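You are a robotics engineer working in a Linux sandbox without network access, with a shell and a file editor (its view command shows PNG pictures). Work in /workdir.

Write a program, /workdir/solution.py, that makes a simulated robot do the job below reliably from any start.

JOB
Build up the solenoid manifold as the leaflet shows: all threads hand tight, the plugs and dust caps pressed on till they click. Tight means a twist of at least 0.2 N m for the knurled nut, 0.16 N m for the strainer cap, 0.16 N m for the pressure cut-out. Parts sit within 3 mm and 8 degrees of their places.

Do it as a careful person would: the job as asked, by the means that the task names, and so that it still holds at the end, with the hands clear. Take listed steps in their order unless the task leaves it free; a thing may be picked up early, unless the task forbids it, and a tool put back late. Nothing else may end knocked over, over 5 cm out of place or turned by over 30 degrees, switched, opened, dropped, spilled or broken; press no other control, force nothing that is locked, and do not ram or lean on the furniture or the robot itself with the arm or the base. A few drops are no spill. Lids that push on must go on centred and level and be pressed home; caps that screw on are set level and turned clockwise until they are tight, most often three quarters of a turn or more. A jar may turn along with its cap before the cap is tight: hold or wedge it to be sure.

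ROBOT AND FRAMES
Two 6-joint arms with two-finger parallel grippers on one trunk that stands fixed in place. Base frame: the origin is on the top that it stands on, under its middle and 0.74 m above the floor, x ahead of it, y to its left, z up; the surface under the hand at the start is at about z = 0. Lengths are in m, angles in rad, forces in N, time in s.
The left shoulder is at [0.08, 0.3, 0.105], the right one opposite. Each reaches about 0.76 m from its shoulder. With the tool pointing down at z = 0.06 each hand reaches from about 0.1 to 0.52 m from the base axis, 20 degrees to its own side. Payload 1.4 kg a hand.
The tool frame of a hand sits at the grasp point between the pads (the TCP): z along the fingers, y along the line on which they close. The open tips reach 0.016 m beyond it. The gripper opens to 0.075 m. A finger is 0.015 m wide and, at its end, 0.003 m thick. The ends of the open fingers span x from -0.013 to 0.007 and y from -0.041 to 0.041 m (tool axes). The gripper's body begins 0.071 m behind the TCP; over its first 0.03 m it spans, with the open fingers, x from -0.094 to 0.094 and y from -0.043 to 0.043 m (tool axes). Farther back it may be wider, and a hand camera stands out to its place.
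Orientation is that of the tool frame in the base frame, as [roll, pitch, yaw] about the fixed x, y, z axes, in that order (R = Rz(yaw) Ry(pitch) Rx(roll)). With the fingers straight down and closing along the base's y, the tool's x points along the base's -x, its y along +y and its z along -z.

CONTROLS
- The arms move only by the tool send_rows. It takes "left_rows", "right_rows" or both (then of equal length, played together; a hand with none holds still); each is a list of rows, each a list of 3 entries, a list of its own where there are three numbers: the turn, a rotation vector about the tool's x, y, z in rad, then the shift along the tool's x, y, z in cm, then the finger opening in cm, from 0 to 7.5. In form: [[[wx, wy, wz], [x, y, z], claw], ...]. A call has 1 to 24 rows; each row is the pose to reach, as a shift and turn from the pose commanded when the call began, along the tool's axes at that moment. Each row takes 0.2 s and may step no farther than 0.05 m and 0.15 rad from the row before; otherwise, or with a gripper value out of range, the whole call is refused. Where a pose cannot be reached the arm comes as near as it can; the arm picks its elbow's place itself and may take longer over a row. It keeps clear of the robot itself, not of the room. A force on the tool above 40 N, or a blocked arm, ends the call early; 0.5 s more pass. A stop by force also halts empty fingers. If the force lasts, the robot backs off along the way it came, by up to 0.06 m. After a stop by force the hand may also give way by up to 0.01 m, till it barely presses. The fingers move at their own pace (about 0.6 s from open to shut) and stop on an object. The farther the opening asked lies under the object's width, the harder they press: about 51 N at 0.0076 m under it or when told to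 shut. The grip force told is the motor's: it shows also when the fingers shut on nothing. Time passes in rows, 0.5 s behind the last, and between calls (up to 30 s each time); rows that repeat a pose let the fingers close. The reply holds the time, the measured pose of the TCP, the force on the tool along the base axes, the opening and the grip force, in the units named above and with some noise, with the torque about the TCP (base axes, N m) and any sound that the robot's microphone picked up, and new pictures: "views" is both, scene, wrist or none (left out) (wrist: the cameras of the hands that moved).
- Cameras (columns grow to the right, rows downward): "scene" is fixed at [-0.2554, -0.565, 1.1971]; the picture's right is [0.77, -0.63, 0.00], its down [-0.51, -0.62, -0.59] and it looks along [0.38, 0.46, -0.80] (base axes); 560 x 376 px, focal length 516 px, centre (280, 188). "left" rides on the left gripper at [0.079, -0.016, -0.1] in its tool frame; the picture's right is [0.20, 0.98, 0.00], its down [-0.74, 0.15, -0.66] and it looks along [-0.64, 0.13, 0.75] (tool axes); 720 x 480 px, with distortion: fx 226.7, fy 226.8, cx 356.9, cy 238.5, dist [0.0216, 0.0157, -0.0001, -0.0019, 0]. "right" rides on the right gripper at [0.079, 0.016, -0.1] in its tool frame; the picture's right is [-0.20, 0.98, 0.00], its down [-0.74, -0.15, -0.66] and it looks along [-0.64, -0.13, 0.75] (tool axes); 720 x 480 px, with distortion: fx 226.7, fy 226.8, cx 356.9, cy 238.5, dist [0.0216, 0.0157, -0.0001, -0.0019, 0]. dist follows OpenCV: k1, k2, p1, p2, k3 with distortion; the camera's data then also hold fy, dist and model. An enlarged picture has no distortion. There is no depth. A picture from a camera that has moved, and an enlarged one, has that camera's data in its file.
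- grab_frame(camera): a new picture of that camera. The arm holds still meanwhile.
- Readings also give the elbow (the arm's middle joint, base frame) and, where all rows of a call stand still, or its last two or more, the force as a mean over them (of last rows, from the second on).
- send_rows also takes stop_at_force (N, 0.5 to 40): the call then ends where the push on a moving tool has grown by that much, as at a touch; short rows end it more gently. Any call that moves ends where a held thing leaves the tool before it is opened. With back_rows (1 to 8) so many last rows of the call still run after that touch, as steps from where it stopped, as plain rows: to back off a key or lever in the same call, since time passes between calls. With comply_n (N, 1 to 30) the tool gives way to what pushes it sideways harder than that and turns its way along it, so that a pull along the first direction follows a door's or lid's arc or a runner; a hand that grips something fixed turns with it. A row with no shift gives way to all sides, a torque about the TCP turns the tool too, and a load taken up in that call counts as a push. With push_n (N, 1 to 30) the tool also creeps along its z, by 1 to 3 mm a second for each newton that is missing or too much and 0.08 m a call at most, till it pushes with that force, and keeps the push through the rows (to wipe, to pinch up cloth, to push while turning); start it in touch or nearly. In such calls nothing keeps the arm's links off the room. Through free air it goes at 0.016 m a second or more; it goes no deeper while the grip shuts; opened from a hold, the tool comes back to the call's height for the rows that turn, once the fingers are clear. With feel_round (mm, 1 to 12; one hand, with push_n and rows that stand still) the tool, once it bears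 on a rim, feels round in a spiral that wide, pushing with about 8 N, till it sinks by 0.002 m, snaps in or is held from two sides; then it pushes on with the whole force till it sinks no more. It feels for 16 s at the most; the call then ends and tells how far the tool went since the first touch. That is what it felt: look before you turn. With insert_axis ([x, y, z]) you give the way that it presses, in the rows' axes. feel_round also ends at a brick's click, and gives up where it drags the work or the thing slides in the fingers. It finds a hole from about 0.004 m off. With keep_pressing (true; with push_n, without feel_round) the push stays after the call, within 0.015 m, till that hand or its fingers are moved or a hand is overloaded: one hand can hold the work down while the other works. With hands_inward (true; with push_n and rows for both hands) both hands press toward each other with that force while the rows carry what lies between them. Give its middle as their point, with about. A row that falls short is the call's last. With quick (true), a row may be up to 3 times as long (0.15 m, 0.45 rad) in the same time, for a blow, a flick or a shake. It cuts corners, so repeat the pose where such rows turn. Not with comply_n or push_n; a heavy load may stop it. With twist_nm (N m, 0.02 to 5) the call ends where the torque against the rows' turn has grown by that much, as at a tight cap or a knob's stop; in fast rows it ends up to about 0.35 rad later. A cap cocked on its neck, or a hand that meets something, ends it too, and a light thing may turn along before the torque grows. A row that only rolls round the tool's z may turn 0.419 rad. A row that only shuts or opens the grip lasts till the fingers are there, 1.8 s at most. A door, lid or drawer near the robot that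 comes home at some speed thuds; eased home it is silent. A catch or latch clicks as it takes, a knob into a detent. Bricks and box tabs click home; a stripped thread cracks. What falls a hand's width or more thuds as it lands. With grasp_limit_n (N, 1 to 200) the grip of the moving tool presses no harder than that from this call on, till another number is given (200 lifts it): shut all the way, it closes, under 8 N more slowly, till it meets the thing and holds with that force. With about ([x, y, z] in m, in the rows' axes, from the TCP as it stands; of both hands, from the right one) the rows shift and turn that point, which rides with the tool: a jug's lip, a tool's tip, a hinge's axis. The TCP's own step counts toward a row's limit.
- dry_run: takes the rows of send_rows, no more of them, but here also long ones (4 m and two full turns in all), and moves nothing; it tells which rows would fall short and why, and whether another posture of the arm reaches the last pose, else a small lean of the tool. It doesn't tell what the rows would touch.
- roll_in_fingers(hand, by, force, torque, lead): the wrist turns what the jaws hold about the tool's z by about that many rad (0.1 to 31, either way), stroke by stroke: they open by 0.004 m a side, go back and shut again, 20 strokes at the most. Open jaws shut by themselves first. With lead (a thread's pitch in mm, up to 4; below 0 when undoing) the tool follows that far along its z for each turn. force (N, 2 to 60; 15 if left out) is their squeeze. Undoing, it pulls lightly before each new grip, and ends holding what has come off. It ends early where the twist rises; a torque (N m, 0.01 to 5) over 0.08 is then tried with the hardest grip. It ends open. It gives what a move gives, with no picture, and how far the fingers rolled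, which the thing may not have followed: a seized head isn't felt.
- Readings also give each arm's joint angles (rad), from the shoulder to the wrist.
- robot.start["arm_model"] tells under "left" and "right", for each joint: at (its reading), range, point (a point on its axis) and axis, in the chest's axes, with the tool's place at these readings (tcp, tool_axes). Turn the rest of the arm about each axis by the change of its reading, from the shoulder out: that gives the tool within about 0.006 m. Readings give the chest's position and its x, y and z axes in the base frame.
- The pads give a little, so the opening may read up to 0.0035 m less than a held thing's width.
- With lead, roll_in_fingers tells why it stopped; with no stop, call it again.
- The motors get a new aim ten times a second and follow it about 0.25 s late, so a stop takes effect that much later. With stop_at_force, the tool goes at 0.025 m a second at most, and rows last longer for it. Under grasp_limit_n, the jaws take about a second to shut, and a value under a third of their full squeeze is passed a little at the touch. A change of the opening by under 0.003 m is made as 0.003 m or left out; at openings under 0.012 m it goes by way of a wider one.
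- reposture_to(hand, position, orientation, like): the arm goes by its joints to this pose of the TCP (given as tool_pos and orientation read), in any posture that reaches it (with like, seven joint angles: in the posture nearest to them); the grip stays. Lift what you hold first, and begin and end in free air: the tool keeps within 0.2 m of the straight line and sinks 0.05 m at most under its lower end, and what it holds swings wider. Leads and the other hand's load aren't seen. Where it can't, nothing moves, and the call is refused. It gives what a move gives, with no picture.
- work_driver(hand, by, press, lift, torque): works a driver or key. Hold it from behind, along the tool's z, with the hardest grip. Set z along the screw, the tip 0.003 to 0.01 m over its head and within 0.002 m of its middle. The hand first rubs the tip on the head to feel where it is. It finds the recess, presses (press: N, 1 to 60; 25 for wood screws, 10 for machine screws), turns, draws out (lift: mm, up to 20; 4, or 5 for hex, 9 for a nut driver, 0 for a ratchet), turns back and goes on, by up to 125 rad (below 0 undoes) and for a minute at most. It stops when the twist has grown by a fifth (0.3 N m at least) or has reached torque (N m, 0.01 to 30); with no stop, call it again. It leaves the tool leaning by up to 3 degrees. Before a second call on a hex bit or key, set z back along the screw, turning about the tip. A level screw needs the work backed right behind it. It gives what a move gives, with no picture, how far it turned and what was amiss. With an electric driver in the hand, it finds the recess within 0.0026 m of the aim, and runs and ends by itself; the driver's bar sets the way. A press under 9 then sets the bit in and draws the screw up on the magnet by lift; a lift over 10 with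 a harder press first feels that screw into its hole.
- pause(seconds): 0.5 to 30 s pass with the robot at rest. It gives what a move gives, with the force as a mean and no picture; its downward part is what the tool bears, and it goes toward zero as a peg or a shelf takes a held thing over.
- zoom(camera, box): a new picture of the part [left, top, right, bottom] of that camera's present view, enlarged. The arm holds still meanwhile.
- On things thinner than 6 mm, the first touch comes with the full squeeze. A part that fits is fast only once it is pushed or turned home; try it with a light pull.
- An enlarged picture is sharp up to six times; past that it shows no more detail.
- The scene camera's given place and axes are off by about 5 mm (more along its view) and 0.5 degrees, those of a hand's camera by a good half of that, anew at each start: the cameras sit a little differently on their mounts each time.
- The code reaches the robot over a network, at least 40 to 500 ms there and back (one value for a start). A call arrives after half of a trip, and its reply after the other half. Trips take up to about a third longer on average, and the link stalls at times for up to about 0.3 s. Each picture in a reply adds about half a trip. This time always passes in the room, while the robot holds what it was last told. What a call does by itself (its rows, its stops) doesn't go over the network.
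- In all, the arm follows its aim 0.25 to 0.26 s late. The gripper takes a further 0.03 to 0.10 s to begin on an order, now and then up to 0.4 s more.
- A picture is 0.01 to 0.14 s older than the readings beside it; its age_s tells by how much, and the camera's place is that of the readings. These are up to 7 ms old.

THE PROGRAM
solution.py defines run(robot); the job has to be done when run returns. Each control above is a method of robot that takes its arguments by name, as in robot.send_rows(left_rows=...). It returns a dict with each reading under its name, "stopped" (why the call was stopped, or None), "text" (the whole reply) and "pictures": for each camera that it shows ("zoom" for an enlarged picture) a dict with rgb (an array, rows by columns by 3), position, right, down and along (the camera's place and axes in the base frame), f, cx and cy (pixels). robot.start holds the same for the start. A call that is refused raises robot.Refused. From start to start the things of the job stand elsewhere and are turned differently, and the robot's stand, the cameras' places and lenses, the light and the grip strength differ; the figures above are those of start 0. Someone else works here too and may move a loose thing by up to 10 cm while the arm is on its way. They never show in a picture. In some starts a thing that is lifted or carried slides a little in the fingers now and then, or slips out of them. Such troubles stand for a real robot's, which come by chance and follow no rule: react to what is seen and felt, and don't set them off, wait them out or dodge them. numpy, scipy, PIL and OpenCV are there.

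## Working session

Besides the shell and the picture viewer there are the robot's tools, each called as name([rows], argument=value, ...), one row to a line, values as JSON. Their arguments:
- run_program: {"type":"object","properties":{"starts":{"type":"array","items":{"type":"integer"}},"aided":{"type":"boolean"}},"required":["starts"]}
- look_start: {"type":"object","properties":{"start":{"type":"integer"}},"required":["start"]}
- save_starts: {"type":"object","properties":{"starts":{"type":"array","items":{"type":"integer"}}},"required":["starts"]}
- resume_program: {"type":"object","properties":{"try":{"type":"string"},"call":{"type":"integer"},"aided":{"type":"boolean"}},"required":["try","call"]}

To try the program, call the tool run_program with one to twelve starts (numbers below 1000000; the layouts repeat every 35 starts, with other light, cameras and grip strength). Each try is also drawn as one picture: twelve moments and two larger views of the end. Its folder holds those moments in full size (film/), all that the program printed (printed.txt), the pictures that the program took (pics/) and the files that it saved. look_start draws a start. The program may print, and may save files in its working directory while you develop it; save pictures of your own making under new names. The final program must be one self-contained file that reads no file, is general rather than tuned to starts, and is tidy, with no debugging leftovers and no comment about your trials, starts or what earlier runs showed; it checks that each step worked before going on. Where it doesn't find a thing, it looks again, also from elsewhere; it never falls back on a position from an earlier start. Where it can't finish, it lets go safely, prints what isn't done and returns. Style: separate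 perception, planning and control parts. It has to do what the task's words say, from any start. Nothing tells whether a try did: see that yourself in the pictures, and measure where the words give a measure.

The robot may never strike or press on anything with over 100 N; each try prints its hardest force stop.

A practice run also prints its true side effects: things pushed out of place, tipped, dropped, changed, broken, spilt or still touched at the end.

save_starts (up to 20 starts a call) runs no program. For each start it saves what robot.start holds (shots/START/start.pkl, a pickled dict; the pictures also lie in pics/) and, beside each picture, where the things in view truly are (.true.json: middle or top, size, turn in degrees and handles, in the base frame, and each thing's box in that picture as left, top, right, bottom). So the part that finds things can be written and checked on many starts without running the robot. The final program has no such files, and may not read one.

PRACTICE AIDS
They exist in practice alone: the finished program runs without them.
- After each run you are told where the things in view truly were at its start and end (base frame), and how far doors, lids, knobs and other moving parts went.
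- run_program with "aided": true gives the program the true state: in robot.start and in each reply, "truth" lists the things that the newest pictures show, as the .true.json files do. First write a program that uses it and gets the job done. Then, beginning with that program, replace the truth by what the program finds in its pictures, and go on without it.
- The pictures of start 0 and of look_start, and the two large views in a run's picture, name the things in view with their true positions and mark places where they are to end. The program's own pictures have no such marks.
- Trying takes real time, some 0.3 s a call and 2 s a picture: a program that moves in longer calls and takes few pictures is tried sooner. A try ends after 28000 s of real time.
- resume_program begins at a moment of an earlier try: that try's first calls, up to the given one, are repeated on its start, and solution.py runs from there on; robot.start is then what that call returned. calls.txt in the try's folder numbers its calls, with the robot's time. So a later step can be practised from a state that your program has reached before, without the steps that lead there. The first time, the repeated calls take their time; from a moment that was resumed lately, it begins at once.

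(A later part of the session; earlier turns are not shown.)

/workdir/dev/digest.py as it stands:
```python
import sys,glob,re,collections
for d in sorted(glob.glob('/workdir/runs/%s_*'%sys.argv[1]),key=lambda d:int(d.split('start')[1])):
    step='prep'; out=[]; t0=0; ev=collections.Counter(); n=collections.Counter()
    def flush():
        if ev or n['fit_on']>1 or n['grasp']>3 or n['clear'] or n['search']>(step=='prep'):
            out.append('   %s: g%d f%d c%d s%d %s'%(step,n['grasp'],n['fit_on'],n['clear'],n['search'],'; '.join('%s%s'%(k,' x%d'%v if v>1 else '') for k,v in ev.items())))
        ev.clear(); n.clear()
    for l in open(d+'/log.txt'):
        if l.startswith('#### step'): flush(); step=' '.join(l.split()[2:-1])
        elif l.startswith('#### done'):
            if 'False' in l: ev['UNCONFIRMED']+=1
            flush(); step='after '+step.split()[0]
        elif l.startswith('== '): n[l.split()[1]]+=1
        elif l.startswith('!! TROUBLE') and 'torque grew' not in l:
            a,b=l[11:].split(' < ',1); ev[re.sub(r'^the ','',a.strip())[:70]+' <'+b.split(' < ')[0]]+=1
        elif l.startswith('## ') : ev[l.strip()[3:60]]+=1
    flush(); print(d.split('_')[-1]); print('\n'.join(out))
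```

run_program(starts=[14,17,19,40,41,44], aided=true)

```text
start 14: the program ran to its end; ended at 519 s after 286 calls; force stops 0; side effects: none; picture: runs/035_start14/film.png
truly, at the start (base frame, m): seal ring middle [0.347, 0.421, 0.004], turned -25.0 degrees; valve coil middle [0.351, 0.242, 0.02], turned 66.0 degrees; seal ring middle [0.244, 0.282, 0.004], turned -94.0 degrees; valve coil middle [0.187, 0.361, 0.02], turned -53.0 degrees; seal ring middle [0.023, 0.143, 0.004], turned 168.0 degrees; valve coil middle [0.475, 0.269, 0.02], turned -52.0 degrees; mesh strainer middle [0.421, 0.407, 0.024], turned 46.0 degrees; knurled nut middle [0.069, -0.092, 0.008], turned 129.0 degrees; coil plug middle [0.451, -0.004, 0.013], turned 13.0 degrees; knurled nut middle [0.24, -0.081, 0.008], turned -77.0 degrees; coil plug middle [0.174, -0.314, 0.013], turned -16.0 degrees; knurled nut middle [0.234, -0.164, 0.008], turned -158.0 degrees; coil plug middle [0.213, -0.407, 0.013], turned -4.0 degrees; strainer cap middle [0.233, 0.083, 0.014], turned 46.0 degrees; pressure cut-out middle [0.458, -0.093, 0.013], turned -131.0 degrees; dust cap middle [0.304, -0.55, 0.008], turned -52.0 degrees
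truly, at the end (base frame, m): seal ring middle [0.318, -0.108, 0.052], turned 91.0 degrees; valve coil middle [0.351, 0.242, 0.02], turned 66.0 degrees; seal ring middle [0.319, 0.036, 0.052], turned 145.0 degrees; valve coil middle [0.187, 0.361, 0.02], turned -53.0 degrees; seal ring middle [0.319, -0.036, 0.052], turned 60.0 degrees; valve coil middle [0.475, 0.269, 0.02], turned -52.0 degrees; mesh strainer middle [0.421, 0.407, 0.024], turned 46.0 degrees; knurled nut middle [0.069, -0.092, 0.008], turned 129.0 degrees; coil plug middle [0.451, -0.004, 0.013], turned 13.0 degrees; knurled nut middle [0.24, -0.081, 0.008], turned -77.0 degrees; coil plug middle [0.174, -0.314, 0.013], turned -16.0 degrees; knurled nut middle [0.234, -0.164, 0.008], turned -158.0 degrees; coil plug middle [0.213, -0.407, 0.013], turned -4.0 degrees; strainer cap middle [0.233, 0.083, 0.014], turned 46.0 degrees; pressure cut-out middle [0.458, -0.093, 0.013], turned -131.0 degrees; dust cap middle [0.355, -0.418, 0.008], turned 132.0 degrees
end 518s cpu 82

start 17: the program ran to its end; ended at 445 s after 275 calls; force stops 0; side effects: none; picture: runs/035_start17/film.png
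truly, at the start (base frame, m): seal ring middle [0.203, -0.013, 0.004], turned 33.0 degrees; valve coil middle [0.131, -0.032, 0.02], turned 92.0 degrees; seal ring middle [0.448, 0.304, 0.004], turned 178.0 degrees; valve coil middle [0.099, 0.122, 0.02], turned -32.0 degrees; seal ring middle [0.294, 0.149, 0.004], turned 3.0 degrees; valve coil middle [0.301, 0.218, 0.02], turned 81.0 degrees; mesh strainer middle [0.146, 0.046, 0.024], turned -35.0 degrees; knurled nut middle [0.204, -0.416, 0.008], turned -116.0 degrees; coil plug middle [0.54, -0.469, 0.013], turned -8.0 degrees; knurled nut middle [0.47, -0.359, 0.008], turned 69.0 degrees; coil plug middle [0.23, -0.173, 0.013], turned -71.0 degrees; knurled nut middle [0.434, -0.457, 0.008], turned -45.0 degrees; coil plug middle [0.297, -0.498, 0.013], turned -168.0 degrees; strainer cap middle [0.218, 0.069, 0.014], turned -82.0 degrees; pressure cut-out middle [0.406, -0.34, 0.013], turned -40.0 degrees; dust cap middle [0.527, -0.317, 0.008], turned 66.0 degrees
truly, at the end (base frame, m): seal ring middle [0.324, -0.037, 0.052], turned 132.0 degrees; valve coil middle [0.131, -0.032, 0.02], turned 92.0 degrees; seal ring middle [0.343, -0.18, 0.052], turned 165.0 degrees; valve coil middle [0.099, 0.122, 0.02], turned -32.0 degrees; seal ring middle [0.334, -0.108, 0.052], turned -22.0 degrees; valve coil middle [0.301, 0.218, 0.02], turned 81.0 degrees; mesh strainer middle [0.146, 0.046, 0.024], turned -35.0 degrees; knurled nut middle [0.204, -0.416, 0.008], turned -116.0 degrees; coil plug middle [0.54, -0.469, 0.013], turned -8.0 degrees; knurled nut middle [0.47, -0.359, 0.008], turned 69.0 degrees; coil plug middle [0.23, -0.173, 0.013], turned -71.0 degrees; knurled nut middle [0.434, -0.457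, 0.008], turned -45.0 degrees; coil plug middle [0.297, -0.498, 0.013], turned -168.0 degrees; strainer cap middle [0.218, 0.069, 0.014], turned -82.0 degrees; pressure cut-out middle [0.406, -0.34, 0.013], turned -40.0 degrees; dust cap middle [0.527, -0.317, 0.008], turned 66.0 degrees
end 445s cpu 72

start 19: the program ran to its end; ended at 378 s after 166 calls; force stops 0; side effects: none; picture: runs/035_start19/film.png
truly, at the start (base frame, m): seal ring middle [0.223, 0.695, 0.004], turned -18.0 degrees; valve coil middle [0.441, 0.475, 0.02], turned -117.0 degrees; seal ring middle [0.286, 0.299, 0.004], turned 141.0 degrees; valve coil middle [0.277, 0.445, 0.02], turned -163.0 degrees; seal ring middle [0.533, 0.604, 0.004], turned 106.0 degrees; valve coil middle [0.487, 0.758, 0.02], turned 63.0 degrees; mesh strainer middle [0.251, 0.545, 0.024], turned 123.0 degrees; knurled nut middle [0.354, -0.083, 0.008], turned -66.0 degrees; coil plug middle [0.424, -0.128, 0.013], turned 75.0 degrees; knurled nut middle [0.486, -0.04, 0.008], turned 163.0 degrees; coil plug middle [0.208, 0.02, 0.013], turned 29.0 degrees; knurled nut middle [0.08, -0.027, 0.008], turned 118.0 degrees; coil plug middle [0.29, -0.223, 0.013], turned -103.0 degrees; strainer cap middle [0.145, 0.504, 0.014], turned 134.0 degrees; pressure cut-out middle [0.172, -0.053, 0.013], turned 70.0 degrees; dust cap middle [0.43, 0.048, 0.008], turned -37.0 degrees
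truly, at the end (base frame, m): seal ring middle [0.223, 0.695, 0.004], turned -18.0 degrees; valve coil middle [0.441, 0.475, 0.02], turned -117.0 degrees; seal ring middle [0.125, 0.354, 0.012], turned -166.0 degrees; valve coil middle [0.277, 0.445, 0.02], turned -163.0 degrees; seal ring middle [0.533, 0.604, 0.004], turned 106.0 degrees; valve coil middle [0.487, 0.758, 0.02], turned 63.0 degrees; mesh strainer middle [0.251, 0.545, 0.024], turned 123.0 degrees; knurled nut middle [0.354, -0.083, 0.008], turned -66.0 degrees; coil plug middle [0.424, -0.128, 0.013], turned 75.0 degrees; knurled nut middle [0.486, -0.04, 0.008], turned 163.0 degrees; coil plug middle [0.208, 0.02, 0.013], turned 29.0 degrees; knurled nut middle [0.08, -0.027, 0.008], turned 118.0 degrees; coil plug middle [0.29, -0.223, 0.013], turned -103.0 degrees; strainer cap middle [0.145, 0.504, 0.014], turned 134.0 degrees; pressure cut-out middle [0.172, -0.053, 0.013], turned 70.0 degrees; dust cap middle [0.43, 0.048, 0.008], turned -37.0 degrees
Gave up: no hand can get at the seal ring and bring it to its place.
end 378s cpu 183

start 40: the program ran to its end; ended at 412 s after 295 calls; force stops 0; side effects: none; picture: runs/035_start40/film.png
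truly, at the start (base frame, m): seal ring middle [0.501, 0.482, 0.004], turned 78.0 degrees; valve coil middle [0.263, 0.527, 0.02], turned 118.0 degrees; seal ring middle [0.336, 0.503, 0.004], turned 175.0 degrees; valve coil middle [0.398, 0.629, 0.02], turned 5.0 degrees; seal ring middle [0.318, 0.597, 0.004], turned 1.0 degrees; valve coil middle [0.321, 0.688, 0.02], turned -8.0 degrees; mesh strainer middle [0.104, 0.594, 0.024], turned -123.0 degrees; knurled nut middle [0.37, -0.024, 0.008], turned -16.0 degrees; coil plug middle [0.201, 0.201, 0.013], turned -109.0 degrees; knurled nut middle [0.083, -0.064, 0.008], turned 171.0 degrees; coil plug middle [0.413, -0.136, 0.013], turned 31.0 degrees; knurled nut middle [0.251, -0.214, 0.008], turned -148.0 degrees; coil plug middle [0.339, -0.149, 0.013], turned 9.0 degrees; strainer cap middle [0.412, 0.516, 0.014], turned -177.0 degrees; pressure cut-out middle [0.278, 0.232, 0.013], turned -112.0 degrees; dust cap middle [0.104, 0.129, 0.008], turned -176.0 degrees
truly, at the end (base frame, m): 
end 411s cpu 112

start 41: the program ran to its end; ended at 507 s after 293 calls; force stops 0; side effects: none; picture: runs/035_start41/film.png
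truly, at the start (base frame, m): seal ring middle [0.285, 0.167, 0.004], turned 24.0 degrees; valve coil middle [0.311, 0.08, 0.02], turned 132.0 degrees; seal ring middle [0.062, 0.144, 0.004], turned -170.0 degrees; valve coil middle [0.173, -0.181, 0.02], turned 0.0 degrees; seal ring middle [0.204, 0.211, 0.004], turned -93.0 degrees; valve coil middle [0.184, -0.014, 0.02], turned 112.0 degrees; mesh strainer middle [0.232, -0.136, 0.024], turned -41.0 degrees; knurled nut middle [0.426, -0.458, 0.008], turned 26.0 degrees; coil plug middle [0.395, -0.695, 0.013], turned 70.0 degrees; knurled nut middle [0.272, -0.418, 0.008], turned 45.0 degrees; coil plug middle [0.268, -0.556, 0.013], turned 101.0 degrees; knurled nut middle [0.168, -0.4, 0.008], turned 99.0 degrees; coil plug middle [0.519, -0.449, 0.013], turned -81.0 degrees; strainer cap middle [0.168, 0.119, 0.014], turned 51.0 degrees; pressure cut-out middle [0.261, -0.29, 0.013], turned 151.0 degrees; dust cap middle [0.561, -0.516, 0.008], turned -62.0 degrees
truly, at the end (base frame, m): seal ring middle [0.342, -0.173, 0.052], turned 22.0 degrees; valve coil middle [0.311, 0.08, 0.02], turned 132.0 degrees; seal ring middle [0.367, -0.314, 0.052], turned -11.0 degrees; valve coil middle [0.173, -0.181, 0.02], turned 0.0 degrees; seal ring middle [0.354, -0.244, 0.052], turned -70.0 degrees; valve coil middle [0.184, -0.014, 0.02], turned 112.0 degrees; mesh strainer middle [0.232, -0.136, 0.024], turned -41.0 degrees; knurled nut middle [0.426, -0.458, 0.008], turned 26.0 degrees; coil plug middle [0.395, -0.695, 0.013], turned 70.0 degrees; knurled nut middle [0.272, -0.418, 0.008], turned 45.0 degrees; coil plug middle [0.268, -0.556, 0.013], turned 101.0 degrees; knurled nut middle [0.168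, -0.4, 0.008], turned 99.0 degrees; coil plug middle [0.519, -0.449, 0.013], turned -81.0 degrees; strainer cap middle [0.168, 0.119, 0.014], turned 51.0 degrees; pressure cut-out middle [0.261, -0.29, 0.013], turned 151.0 degrees; dust cap middle [0.561, -0.516, 0.008], turned -62.0 degrees
end 507s cpu 83

start 44: the program ran to its end; ended at 366 s after 253 calls; force stops 0; side effects: none; picture: runs/035_start44/film.png
truly, at the start (base frame, m): seal ring middle [0.24, -0.157, 0.004], turned 64.0 degrees; valve coil middle [0.089, 0.049, 0.02], turned 34.0 degrees; seal ring middle [0.248, 0.354, 0.004], turned 99.0 degrees; valve coil middle [0.295, 0.251, 0.02], turned 180.0 degrees; seal ring middle [0.329, 0.174, 0.004], turned 176.0 degrees; valve coil middle [0.181, 0.383, 0.02], turned 16.0 degrees; mesh strainer middle [0.473, -0.045, 0.024], turned 168.0 degrees; knurled nut middle [0.631, -0.333, 0.008], turned -147.0 degrees; coil plug middle [0.521, -0.278, 0.013], turned 96.0 degrees; knurled nut middle [0.333, -0.415, 0.008], turned -174.0 degrees; coil plug middle [0.368, -0.238, 0.021], turned -78.0 degrees; knurled nut middle [0.379, -0.515, 0.008], turned -160.0 degrees; coil plug middle [0.25, -0.04, 0.013], turned 86.0 degrees; strainer cap middle [0.066, 0.131, 0.014], turned 83.0 degrees; pressure cut-out middle [0.263, -0.311, 0.013], turned 68.0 degrees; dust cap middle [0.221, -0.019, 0.008], turned 27.0 degrees
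truly, at the end (base frame, m): seal ring middle [0.346, -0.061, 0.052], turned 16.0 degrees; valve coil middle [0.089, 0.049, 0.02], turned 34.0 degrees; seal ring middle [0.364, -0.13, 0.052], turned 55.0 degrees; valve coil middle [0.295, 0.251, 0.02], turned 180.0 degrees; seal ring middle [0.328, 0.009, 0.052], turned 40.0 degrees; valve coil middle [0.181, 0.383, 0.02], turned 16.0 degrees; mesh strainer middle [0.473, -0.045, 0.024], turned 168.0 degrees; knurled nut middle [0.631, -0.333, 0.008], turned -147.0 degrees; coil plug middle [0.521, -0.278, 0.013], turned 96.0 degrees; knurled nut middle [0.333, -0.415, 0.008], turned -174.0 degrees; coil plug middle [0.368, -0.238, 0.021], turned -78.0 degrees; knurled nut middle [0.379, -0.515, 0.008], turned -160.0 degrees; coil plug middle [0.206, 0.067, 0.013], turned 75.0 degrees; strainer cap middle [0.066, 0.131, 0.014], turned 83.0 degrees; pressure cut-out middle [0.263, -0.311, 0.013], turned 68.0 degrees; dust cap middle [0.221, -0.019, 0.008], turned 27.0 degrees
end 366s cpu 85
```

```bash
cd /workdir && ls && wc -l src/*.py && python3 dev/digest.py 035 | cut -c1-220 | head -80
```

```text
__pycache__
build.sh
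dev
old
pics
runs
shots
solution.py
src
start0
tools
   222 src/a_geometry.py
   241 src/b_models.py
    79 src/c_kinematics.py
   264 src/d_vision.py
   136 src/e_belief.py
   299 src/f_world.py
   206 src/g_finder.py
   378 src/h_planning.py
     9 src/head.py
   291 src/i_control.py
   438 src/j_job.py
  2563 total
start14
   6 seal ring: g12 f2 c0 s0 a pose is out of reach <joints_for x10
   8 seal ring: g2 f3 c0 s0 seal ring catches on its seat <lower
   after 8: g0 f0 c0 s0 end 518s cpu 82
start17
   6 seal ring: g2 f2 c0 s0 
   7 seal ring: g1 f2 c0 s0 seal ring catches on its seat <lower
   8 seal ring: g3 f1 c0 s1 seal ring has moved <grasp
   after 8: g0 f0 c0 s0 end 445s cpu 72
start19
   6 seal ring: g19 f0 c0 s1 stopped in row 16 (left hand): the held thing left the tool; the comma <send; arm fell short <send x20; no hand can get at the seal ring and bring it to its place <next_hold x4; Gave up: no h
start40
   6 seal ring: g2 f3 c1 s0 a pose is out of reach <joints_for x2
   7 seal ring: g4 f2 c2 s2 stopped in row 5 (left hand): the held thing left the tool; the comman <send; seal ring is not to be seen in the hand <carry; seal ring is not where it was <inspect; stopped in row 6 (left han
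   after 8: g0 f0 c0 s0 end 411s cpu 112
start41
   6 seal ring: g3 f4 c1 s0 seal ring catches on its seat <lower; stopped in row 5 (right hand): the held thing left the tool; the comma <send
   7 seal ring: g2 f1 c0 s1 seal ring has moved <grasp
   after 8: g0 f0 c0 s0 end 507s cpu 83
start44
   6 seal ring: g3 f2 c1 s0 
   after 8: g0 f0 c0 s0 end 366s cpu 85
```

```bash
cd /workdir && cat src/j_job.py
```

```text
# =====================================================================================================================
# The job: looking round, handling the parts, and the order of work
# =====================================================================================================================


class Scout:
    """Takes the cameras to where they see what is needed."""

    NEAR, FAR = (0.06, 0.09, 0.12), (0.14, 0.18, 0.22)

    def __init__(self, robot, world):
        self.robot, self.world, self.eyes = robot, world, Eyes(robot, world)
        self.finder = Finder(self.eyes)
        self.arms = {side: Arm(robot, world, side) for side in SIDES}

    def park(self, *sides):
        for side in sides:
            if np.abs(self.arms[side].joints - PARKED).max() > 0.1:
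                self.arms[side].travel(PARKED)

    def arm(self, side):
        """An arm to work with, once the other is out of its way."""
        self.park(other_side(side))
        return self.arms[side]

    def look_with(self, side, point, distances, near, without=None):
        """Brings an empty hand's camera to where it sees a point; tells whether there is such a place."""
        for joints in itertools.islice(viewpoints(self.world, side, point, distances, near, without), 4):
            with contextlib.suppress(Trouble):
                self.arm(side).travel(joints, WIDEST)
                return True
        return False

    def look_at(self, point, distances, without=None, span=None, roll=0.0):
        """A picture of a point, or None, from the nearer hand that can get there; roll asks for another side."""
        for side in sorted(SIDES, key=lambda side: np.linalg.norm(point[:2] - self.world.models[side].chain.base)):
            near = self.arms[side].joints.copy()
            near[5] -= np.copysign(roll, near[5])
            if self.look_with(side, point, distances, near, without):
                return self.eyes.take(side, point if span else None, span)
        return None

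    def prepare(self):
        """Finds the manifold and the leaflet, learns the arms' errors from them, and looks for the parts."""
        world, eyes = self.world, self.eyes
        for view in self.overviews():
            if eyes.find_manifold(view):
                eyes.find_leaflet(view)
                break
        else:
            raise Trouble("the manifold is not to be found")
        self.park(*SIDES)
        if not world.leaflet.parent:
            eyes.find_leaflet(eyes.take("scene"))
        eyes.measure_thing(eyes.take("scene", world.frame(world.manifold)[:3, 3], 0.5), world.manifold)
        for side in SIDES:
            self.calibrate(side)
        self.search(lambda: not world.missing())

    def overviews(self):
        yield self.eyes.adopt("scene", self.robot.start["pictures"]["scene"])
        self.park(*SIDES)
        yield self.eyes.take("scene")
        for side in SIDES:
            self.arm(side).travel(FOLDED - [0, 0.1, 0.3, 0, 0, 0])
            yield self.eyes.take(side)

    def calibrate(self, side):
        world, eyes = self.world, self.eyes
        for x, distances, roll in ((0, (0.2, 0.25, 0.3), 0), (-0.06, (0.1, 0.15, 0.2, 0.3), 1.2),
                                   (0.06, (0.1, 0.15, 0.2, 0.3), -1.2)):
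            point = apply(world.frame(world.manifold), (x, 0, 0.04))
            if self.look_with(side, point, distances, np.r_[self.arms[side].joints[0], FOLDED[1:5], roll], world.manifold):
                view = eyes.take(side)
                eyes.measure_fingers(view)
                eyes.measure_thing(view, world.manifold, retries=10)

    def search(self, content, thorough=False):
        """Looks for the missing parts from one place after another, until content() says that it may stop."""
        for views, perched in self.sweeps(thorough):
            self.finder.detect(list(filter(None, views)), perched)
            if content():
                break

    def sweeps(self, thorough):
        """Views of where parts were last, of the whole bench, of what that left hidden, and of all from close by."""
        world, finder = self.world, self.finder
        places = [part.last_place for part in world.missing() if part.last_place is not None]
        centre = places[-1] if places else world.frame(world.manifold)[:3, 3]
        finder.restart()
        for place in places:
            yield [self.look_at(place, self.FAR)], False
        self.park(*SIDES)
        yield self.eyes.tiles("scene", 3), False
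        for spot in itertools.islice(finder.spots(centre), 16):
            yield [self.look_at(spot, self.FAR)], False
        if thorough:
            for part in world.loose(centre):
                world.lose(part)
            finder.restart()
            for spot in itertools.islice(finder.spots(centre), 60):
                yield [self.look_at(spot, self.NEAR)], True

    def inspect(self, part, hold=None):
        """Measures a loose part and its neighbours from close by, if it can with the hand that is to take it."""
        world, middle = self.world, self.world.middle(part)
        if hold and self.look_with(hold.side, middle, self.NEAR, self.arms[hold.side].joints_for(hold.tool)[0], part):
            view = self.eyes.take(hold.side, middle, 0.2)
        else:
            view = self.look_at(middle, self.NEAR + self.FAR, part, 0.2)
        if view and not self.finder.confirm(view, part):
            raise Trouble(f"the {part.kind.name} is not where it was")
        for other in world.loose(middle, 0.08) if view else ():
            if other is not part:
                self.finder.check(view, other)
        if view and world.missing():
            self.finder.detect([view])

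    def sight_held(self, side, part, step):
        """Measures how a part sits in the hand, and how it lies to a step's seat; tells whether it was seen."""
        world, eyes = self.world, self.eyes
        view = eyes.take(side, world.middle(part), 0.18)
        if step:
            eyes.measure_thing(view, world.manifold)
            for coil in COIL_STEPS:
                if world.mounted(coil) and (coil is step.base or coil.place == step.place):
                    eyes.measure_thing(view, world.mounted(coil))
        return self.finder.confirm_held(view, part)

    def seat_views(self, part, side=None):
        """Pictures of a part on its seat: from where a hand is, if one is named, and then from other sides."""
        middle = self.world.middle(part)
        if side:
            yield self.eyes.take(side, middle, 0.2)
        for rise in (10 * MM, 30 * MM):
            if view := self.look_at(middle + rise * Z, self.NEAR, part, 0.2, roll=1.5):
                yield view

    def looks_seated(self, side, part):
        """Whether a part that was just put on is as low as it should be; one that is not there is trouble."""
        world, absent = self.world, False
        for view in self.seat_views(part, side):
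            if self.finder.confirm_mounted(view, part):
                doubt = np.sqrt(world.belief.spread(world.belief.pose(part))[2, 2])
                return world.belief.values[part][2, 3] < (part.step.seat + 2.5) * MM + 2 * doubt
            absent |= self.finder.absent(view, part)
        if absent:
            world.lose(part)
            raise Trouble(f"the {part.kind.name} did not stay on its seat")
        return True

    def search_seat(self, part, step):
        """Looks whether a missing part has stayed behind on a step's seat."""
        self.world.mount(part, step, 4 * MM)
        if not any(self.finder.confirm_mounted(view, part) and self.finder.presence(view, part) > 0.2
                   for view in self.seat_views(part)):
            part.parent = part.step = None

    def review(self):
        """Looks over the finished manifold; an outer part that is plainly gone counts as missing."""
        world = self.world
        for x in (HOUSING, 0, NIPPLE):
            view = self.look_at(apply(world.frame(world.manifold), np.array([x, 0, 120]) * MM), self.NEAR, span=0.3)
            if view and self.eyes.measure_thing(view, world.manifold):
                for part in world.parts:
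                    if part.step and part.step.method != "slide":
                        self.finder.check(view, part)


class Handler:
    """Moves parts about, one grasp, carry or set-down at a time, and plans anew after each."""

    def __init__(self, scout):
        self.scout, self.world, self.eyes, self.arms = scout, scout.world, scout.eyes, scout.arms
        self.failed_holds = []

    @contextlib.contextmanager
    def trying(self, hold):
        """The arm for a hold, which is noted if it leads to trouble."""
        try:
            yield self.scout.arm(hold.side)
        except Trouble:
            self.failed_holds.append(hold)
            raise

    def next_hold(self, part, step):
        holds = Router(self.world, part, self.failed_holds).plan(step)
        if not holds and self.failed_holds:
            holds = Router(self.world, part).plan(step)
        if not holds:
            if step:
                self.make_room(part, step)
            raise Trouble(f"no hand can get at the {part.kind.name} and bring it to its place")
        return holds[0]

    def bring(self, part, step):
        """Makes one move toward a step's seat or, with no step, a free place; gives the hold once the part is there."""
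        hold = self.next_hold(part, step)
        if part.parent == "bench":
            self.scout.inspect(part, hold)
            hold = self.next_hold(part, step)
        if part.parent not in SIDES:
            stays = part.step and part.step.method != "slide"
            self.grasp(part, hold)
            if not stays:
                self.arms[hold.side].rise(HOVER)
                return None
        elif not self.carry(part, hold):
            return None
        elif not hold.station.step:
            self.set_down(part, hold)
        return hold if hold.station.step is step else None

    def grasp(self, part, hold):
        """Comes down on a part, with a last look from just over it, and grips it."""
        world, lift = self.world, hold.station.lift

        def aim(height):
            return shifted(world.frame(part) @ hold.spin @ hold.grasp.frame, height * Z)

        with self.trying(hold) as arm:
            top = apply(world.frame(part), part.kind.hull.corners)[:, 2].max()
            clear = np.clip(top + 7 * MM - apply(aim(0), TIP * Z)[2], 15 * MM, lift)
            arm.travel(arm.joints_for(aim(lift))[0], hold.opening)
            for height in (lift, clear):
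                planned = world.middle(part)
                self.scout.finder.check(self.eyes.take(arm.side, planned, 0.17), part)
                if part.parent is None or np.linalg.norm(world.middle(part) - planned) > 6 * MM:
                    raise Trouble(f"the {part.kind.name} has moved")
                arm.settle(aim(clear), 1.5 * MM, tries=2)
            try:
                arm.settle(aim(3 * MM), 1.5 * MM, 0.008, 1)
                if arm.tool[2, 3] > aim(7 * MM)[2, 3]:
                    raise Trouble(f"the fingers do not get down beside the {part.kind.name}")
                arm.settle(aim(0), 0.7 * MM, 0.004, 2)
                arm.grip(part.kind.squeeze)
                if not arm.holds(hold.grasp.width):
                    raise Trouble(f"the {part.kind.name} was not gripped well")
            except Trouble:
                arm.release(hold.opening)
                arm.rise(lift)
                raise
            world.attach(part, hold)

    def carry(self, part, hold):
        """Takes a held part to over a station; tells whether it still sits in the hand as planned."""
        world, step = self.world, hold.station.step
        with self.trying(hold) as arm:
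            arm.travel(arm.joints_for(shifted(hold.tool, hold.station.lift * Z))[0])
            if step:
                self.eyes.measure_thing(self.eyes.take(arm.side), world.manifold, retries=4)
                if step.base and world.mounted(step.base):
                    world.mount(world.mounted(step.base), step.base, 1 * MM)
            if not self.scout.sight_held(arm.side, part, step) and step and len(self.failed_holds) < 2:
                raise Trouble(f"the {part.kind.name} is not to be seen in the hand")
        return world.sits_as(part, hold.grasp)

    def set_down(self, part, hold):
        frame = hold.station.frame
        tool = frame @ hold.spin @ inv(self.world.belief.values[part])
        with self.trying(hold) as arm:
            arm.settle(shifted(tool, 6 * MM * Z), 1.2 * MM, 0.008, 2)
            if arm.tool[2, 3] > tool[2, 3] + 11 * MM:
                arm.rise(HOVER)
                raise Trouble(f"something lies where the {part.kind.name} was to go")
            arm.glide(shifted(tool, -2 * MM * Z), 0.003)
            arm.release(hold.opening)
            frame = shifted(frame, -self.scout.finder.hovering(part.kind, frame) * Z)
            self.world.put(part, "bench", frame, resting_spread(frame, part.kind, 3 * MM, 5 * DEG))
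            arm.rise(HOVER)

    def fit_on(self, part, hold):
        """Puts a held part on its seat, fastens it and lets go; tells whether it felt or sounded home."""
        step = hold.station.step
        with self.trying(hold) as arm:
            seating = Seating(arm, part, hold)
            fresh = seating.height > step.mouth + 3
            try:
                if fresh:
                    seating.hover(6, 1 * MM)
                    self.scout.sight_held(arm.side, part, step)
                    seating.hover(3, 0.5 * MM)
                    seating.lower(max(step.mouth - 4, step.rest))
                    self.scout.sight_held(arm.side, part, step)
                    if not seating.entered():
                        raise Trouble(f"the {part.kind.name} has shifted between the fingers")
                    if part.kind is RING:
                        seating.hover(-6, 0.5 * MM)
                seating.lower(step.rest)
            except Trouble:
                arm.rise(max(step.mouth + 10 - seating.height, 5) * MM)
                raise
            try:
                home = step.method != "slide" and (seating.screw(fresh) if step.method == "screw" else seating.press())
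            finally:
                seating.leave()
            return home or (step.method == "press" and seating.poke())

    def take_stock(self):
        """Notices a part that has left a hand, and looks for what has newly gone missing."""
        world = self.world
        for side, arm in self.arms.items():
            if part := world.held(side):
                arm.grip(part.kind.squeeze)
                if arm.holds(part.grasp.width):
                    return
                world.lose(part)
        long_gone = sum(part.last_place is None for part in world.missing())
        if len(world.missing()) > long_gone:
            self.scout.search(lambda: len(world.missing()) <= long_gone)
            for part in world.missing():
                part.last_place = None

    def clear(self, part):
        """Takes a part to a free place on the bench."""
        for _ in range(6):
            with contextlib.suppress(Trouble):
                self.take_stock()
                if part.parent is None or self.bring(part, None):
                    return

    def empty_hands(self):
        for part in filter(None, map(self.world.held, SIDES)):
            self.clear(part)

    def make_room(self, part, step):
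        """For a part that cannot be brought to its seat: looks closer, then moves away what lies next to either."""
        world = self.world
        self.empty_hands()
        if part.parent == "bench":
            self.scout.inspect(part)
        if part.parent and not Router(world, part).plan(step):
            for other in world.loose(world.middle(part), 0.1) + world.loose(world.seat(step, 0)[:3, 3], 0.1):
                if other is not part and Router(world, other).best_hold(0):
                    self.clear(other)
                    break

    def clear_ahead(self, step):
        """Moves away loose parts near a step's seat that the parts which go on before them would wall in."""
        world = self.world
        for part in world.loose(world.seat(step, 0)[:3, 3], 0.11):
            last = max(number for number, other in enumerate(STEPS) if other.kind is part.kind)
            coming = [Body(other.kind.hull, world.seat(other, other.seat))
                      for other in STEPS[:last] if not world.mounted(other)]
            if part.parent == "bench" and coming:
                now, later = Router(world, part).pick_up(), Router(world, part, extra=coming).best_hold(0)
                if now and (not later or later.cost > now.cost + 1):
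                    self.clear(part)


class Job:
    """Takes the steps in their order, makes sure of each, and makes good what goes wrong."""

    MOVES, FITTINGS = 24, 4  # The most moves, good and bad, that one part gets, and the most tries at fastening it.

    def __init__(self, robot):
        self.world = World(robot.start)
        self.scout = Scout(robot, self.world)
        self.handler, self.unconfirmed = Handler(self.scout), []

    def build(self):
        self.scout.prepare()
        for _ in range(2):
            for step in STEPS:
                if not self.world.mounted(step) and not self.do(step):
                    self.unconfirmed.append(step)
            self.scout.review()
            if all(map(self.world.mounted, STEPS)):
                break

    def do(self, step):
        """Puts one part on; tells whether it is known to be home."""
        handler, part, felt, troubles = self.handler, None, [], []
        handler.failed_holds = []
        handler.clear_ahead(step)
        for _ in range(self.MOVES):
            part = self.choose(step, part)
            try:
                if hold := handler.bring(part, step):
                    felt.append(handler.fit_on(part, hold))
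                    seated = self.scout.looks_seated(hold.side, part)
                    if seated + sum(felt) >= (1 if step.method == "slide" else 2):
                        return True
                    if len(felt) >= self.FITTINGS:
                        break
            except Trouble as trouble:
                troubles.append(trouble)
                felt = felt if self.world.mounted(step) else []
                if len(troubles) % 2 == 0:
                    handler.empty_hands()
        if not self.world.mounted(step):
            raise troubles[-1] if troubles else Trouble(f"the {step.kind.name} did not reach its seat")
        return False

    def choose(self, step, last):
        """The part to go on with: one that is in a hand, on the seat or was last handled, else the nearest of its kind."""
        world = self.world

        def stock():
            parts = [*map(world.held, SIDES), world.mounted(step), last, *world.loose(world.seat(step, 0)[:3, 3])]
            return [part for part in parts if part and part.parent and part.kind is step.kind]

        with contextlib.suppress(Trouble):
            self.handler.take_stock()
        if any(part and part.kind is not step.kind for part in map(world.held, SIDES)):
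            raise Trouble("a part cannot be put down")
        if last and not last.parent:
            self.scout.search_seat(last, step)
        if not stock():
            self.scout.search(stock, thorough=True)
        if not stock():
            raise Trouble(f"no {step.kind.name} is to be found")
        return stock()[0]

    def finish(self):
        """Puts down what is still held, takes the hands away and tells what is not done."""
        self.handler.empty_hands()
        for side, arm in self.scout.arms.items():
            with contextlib.suppress(Trouble):
                if part := self.world.held(side):
                    arm.release(WIDEST)
                    self.world.lose(part)
                self.scout.park(side)
        for number, step in enumerate(STEPS, 1):
            if not self.world.mounted(step):
                print(f"Not done: part {number}, the {step.kind.name}.")
            elif step in self.unconfirmed:
                print(f"Not known to be home: part {number}, the {step.kind.name}.")


def run(robot):
    job = Job(robot)
    try:
        job.build()
    except Trouble as trouble:
        print(f"Gave up: {trouble}.")
    finally:
        job.finish()
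```

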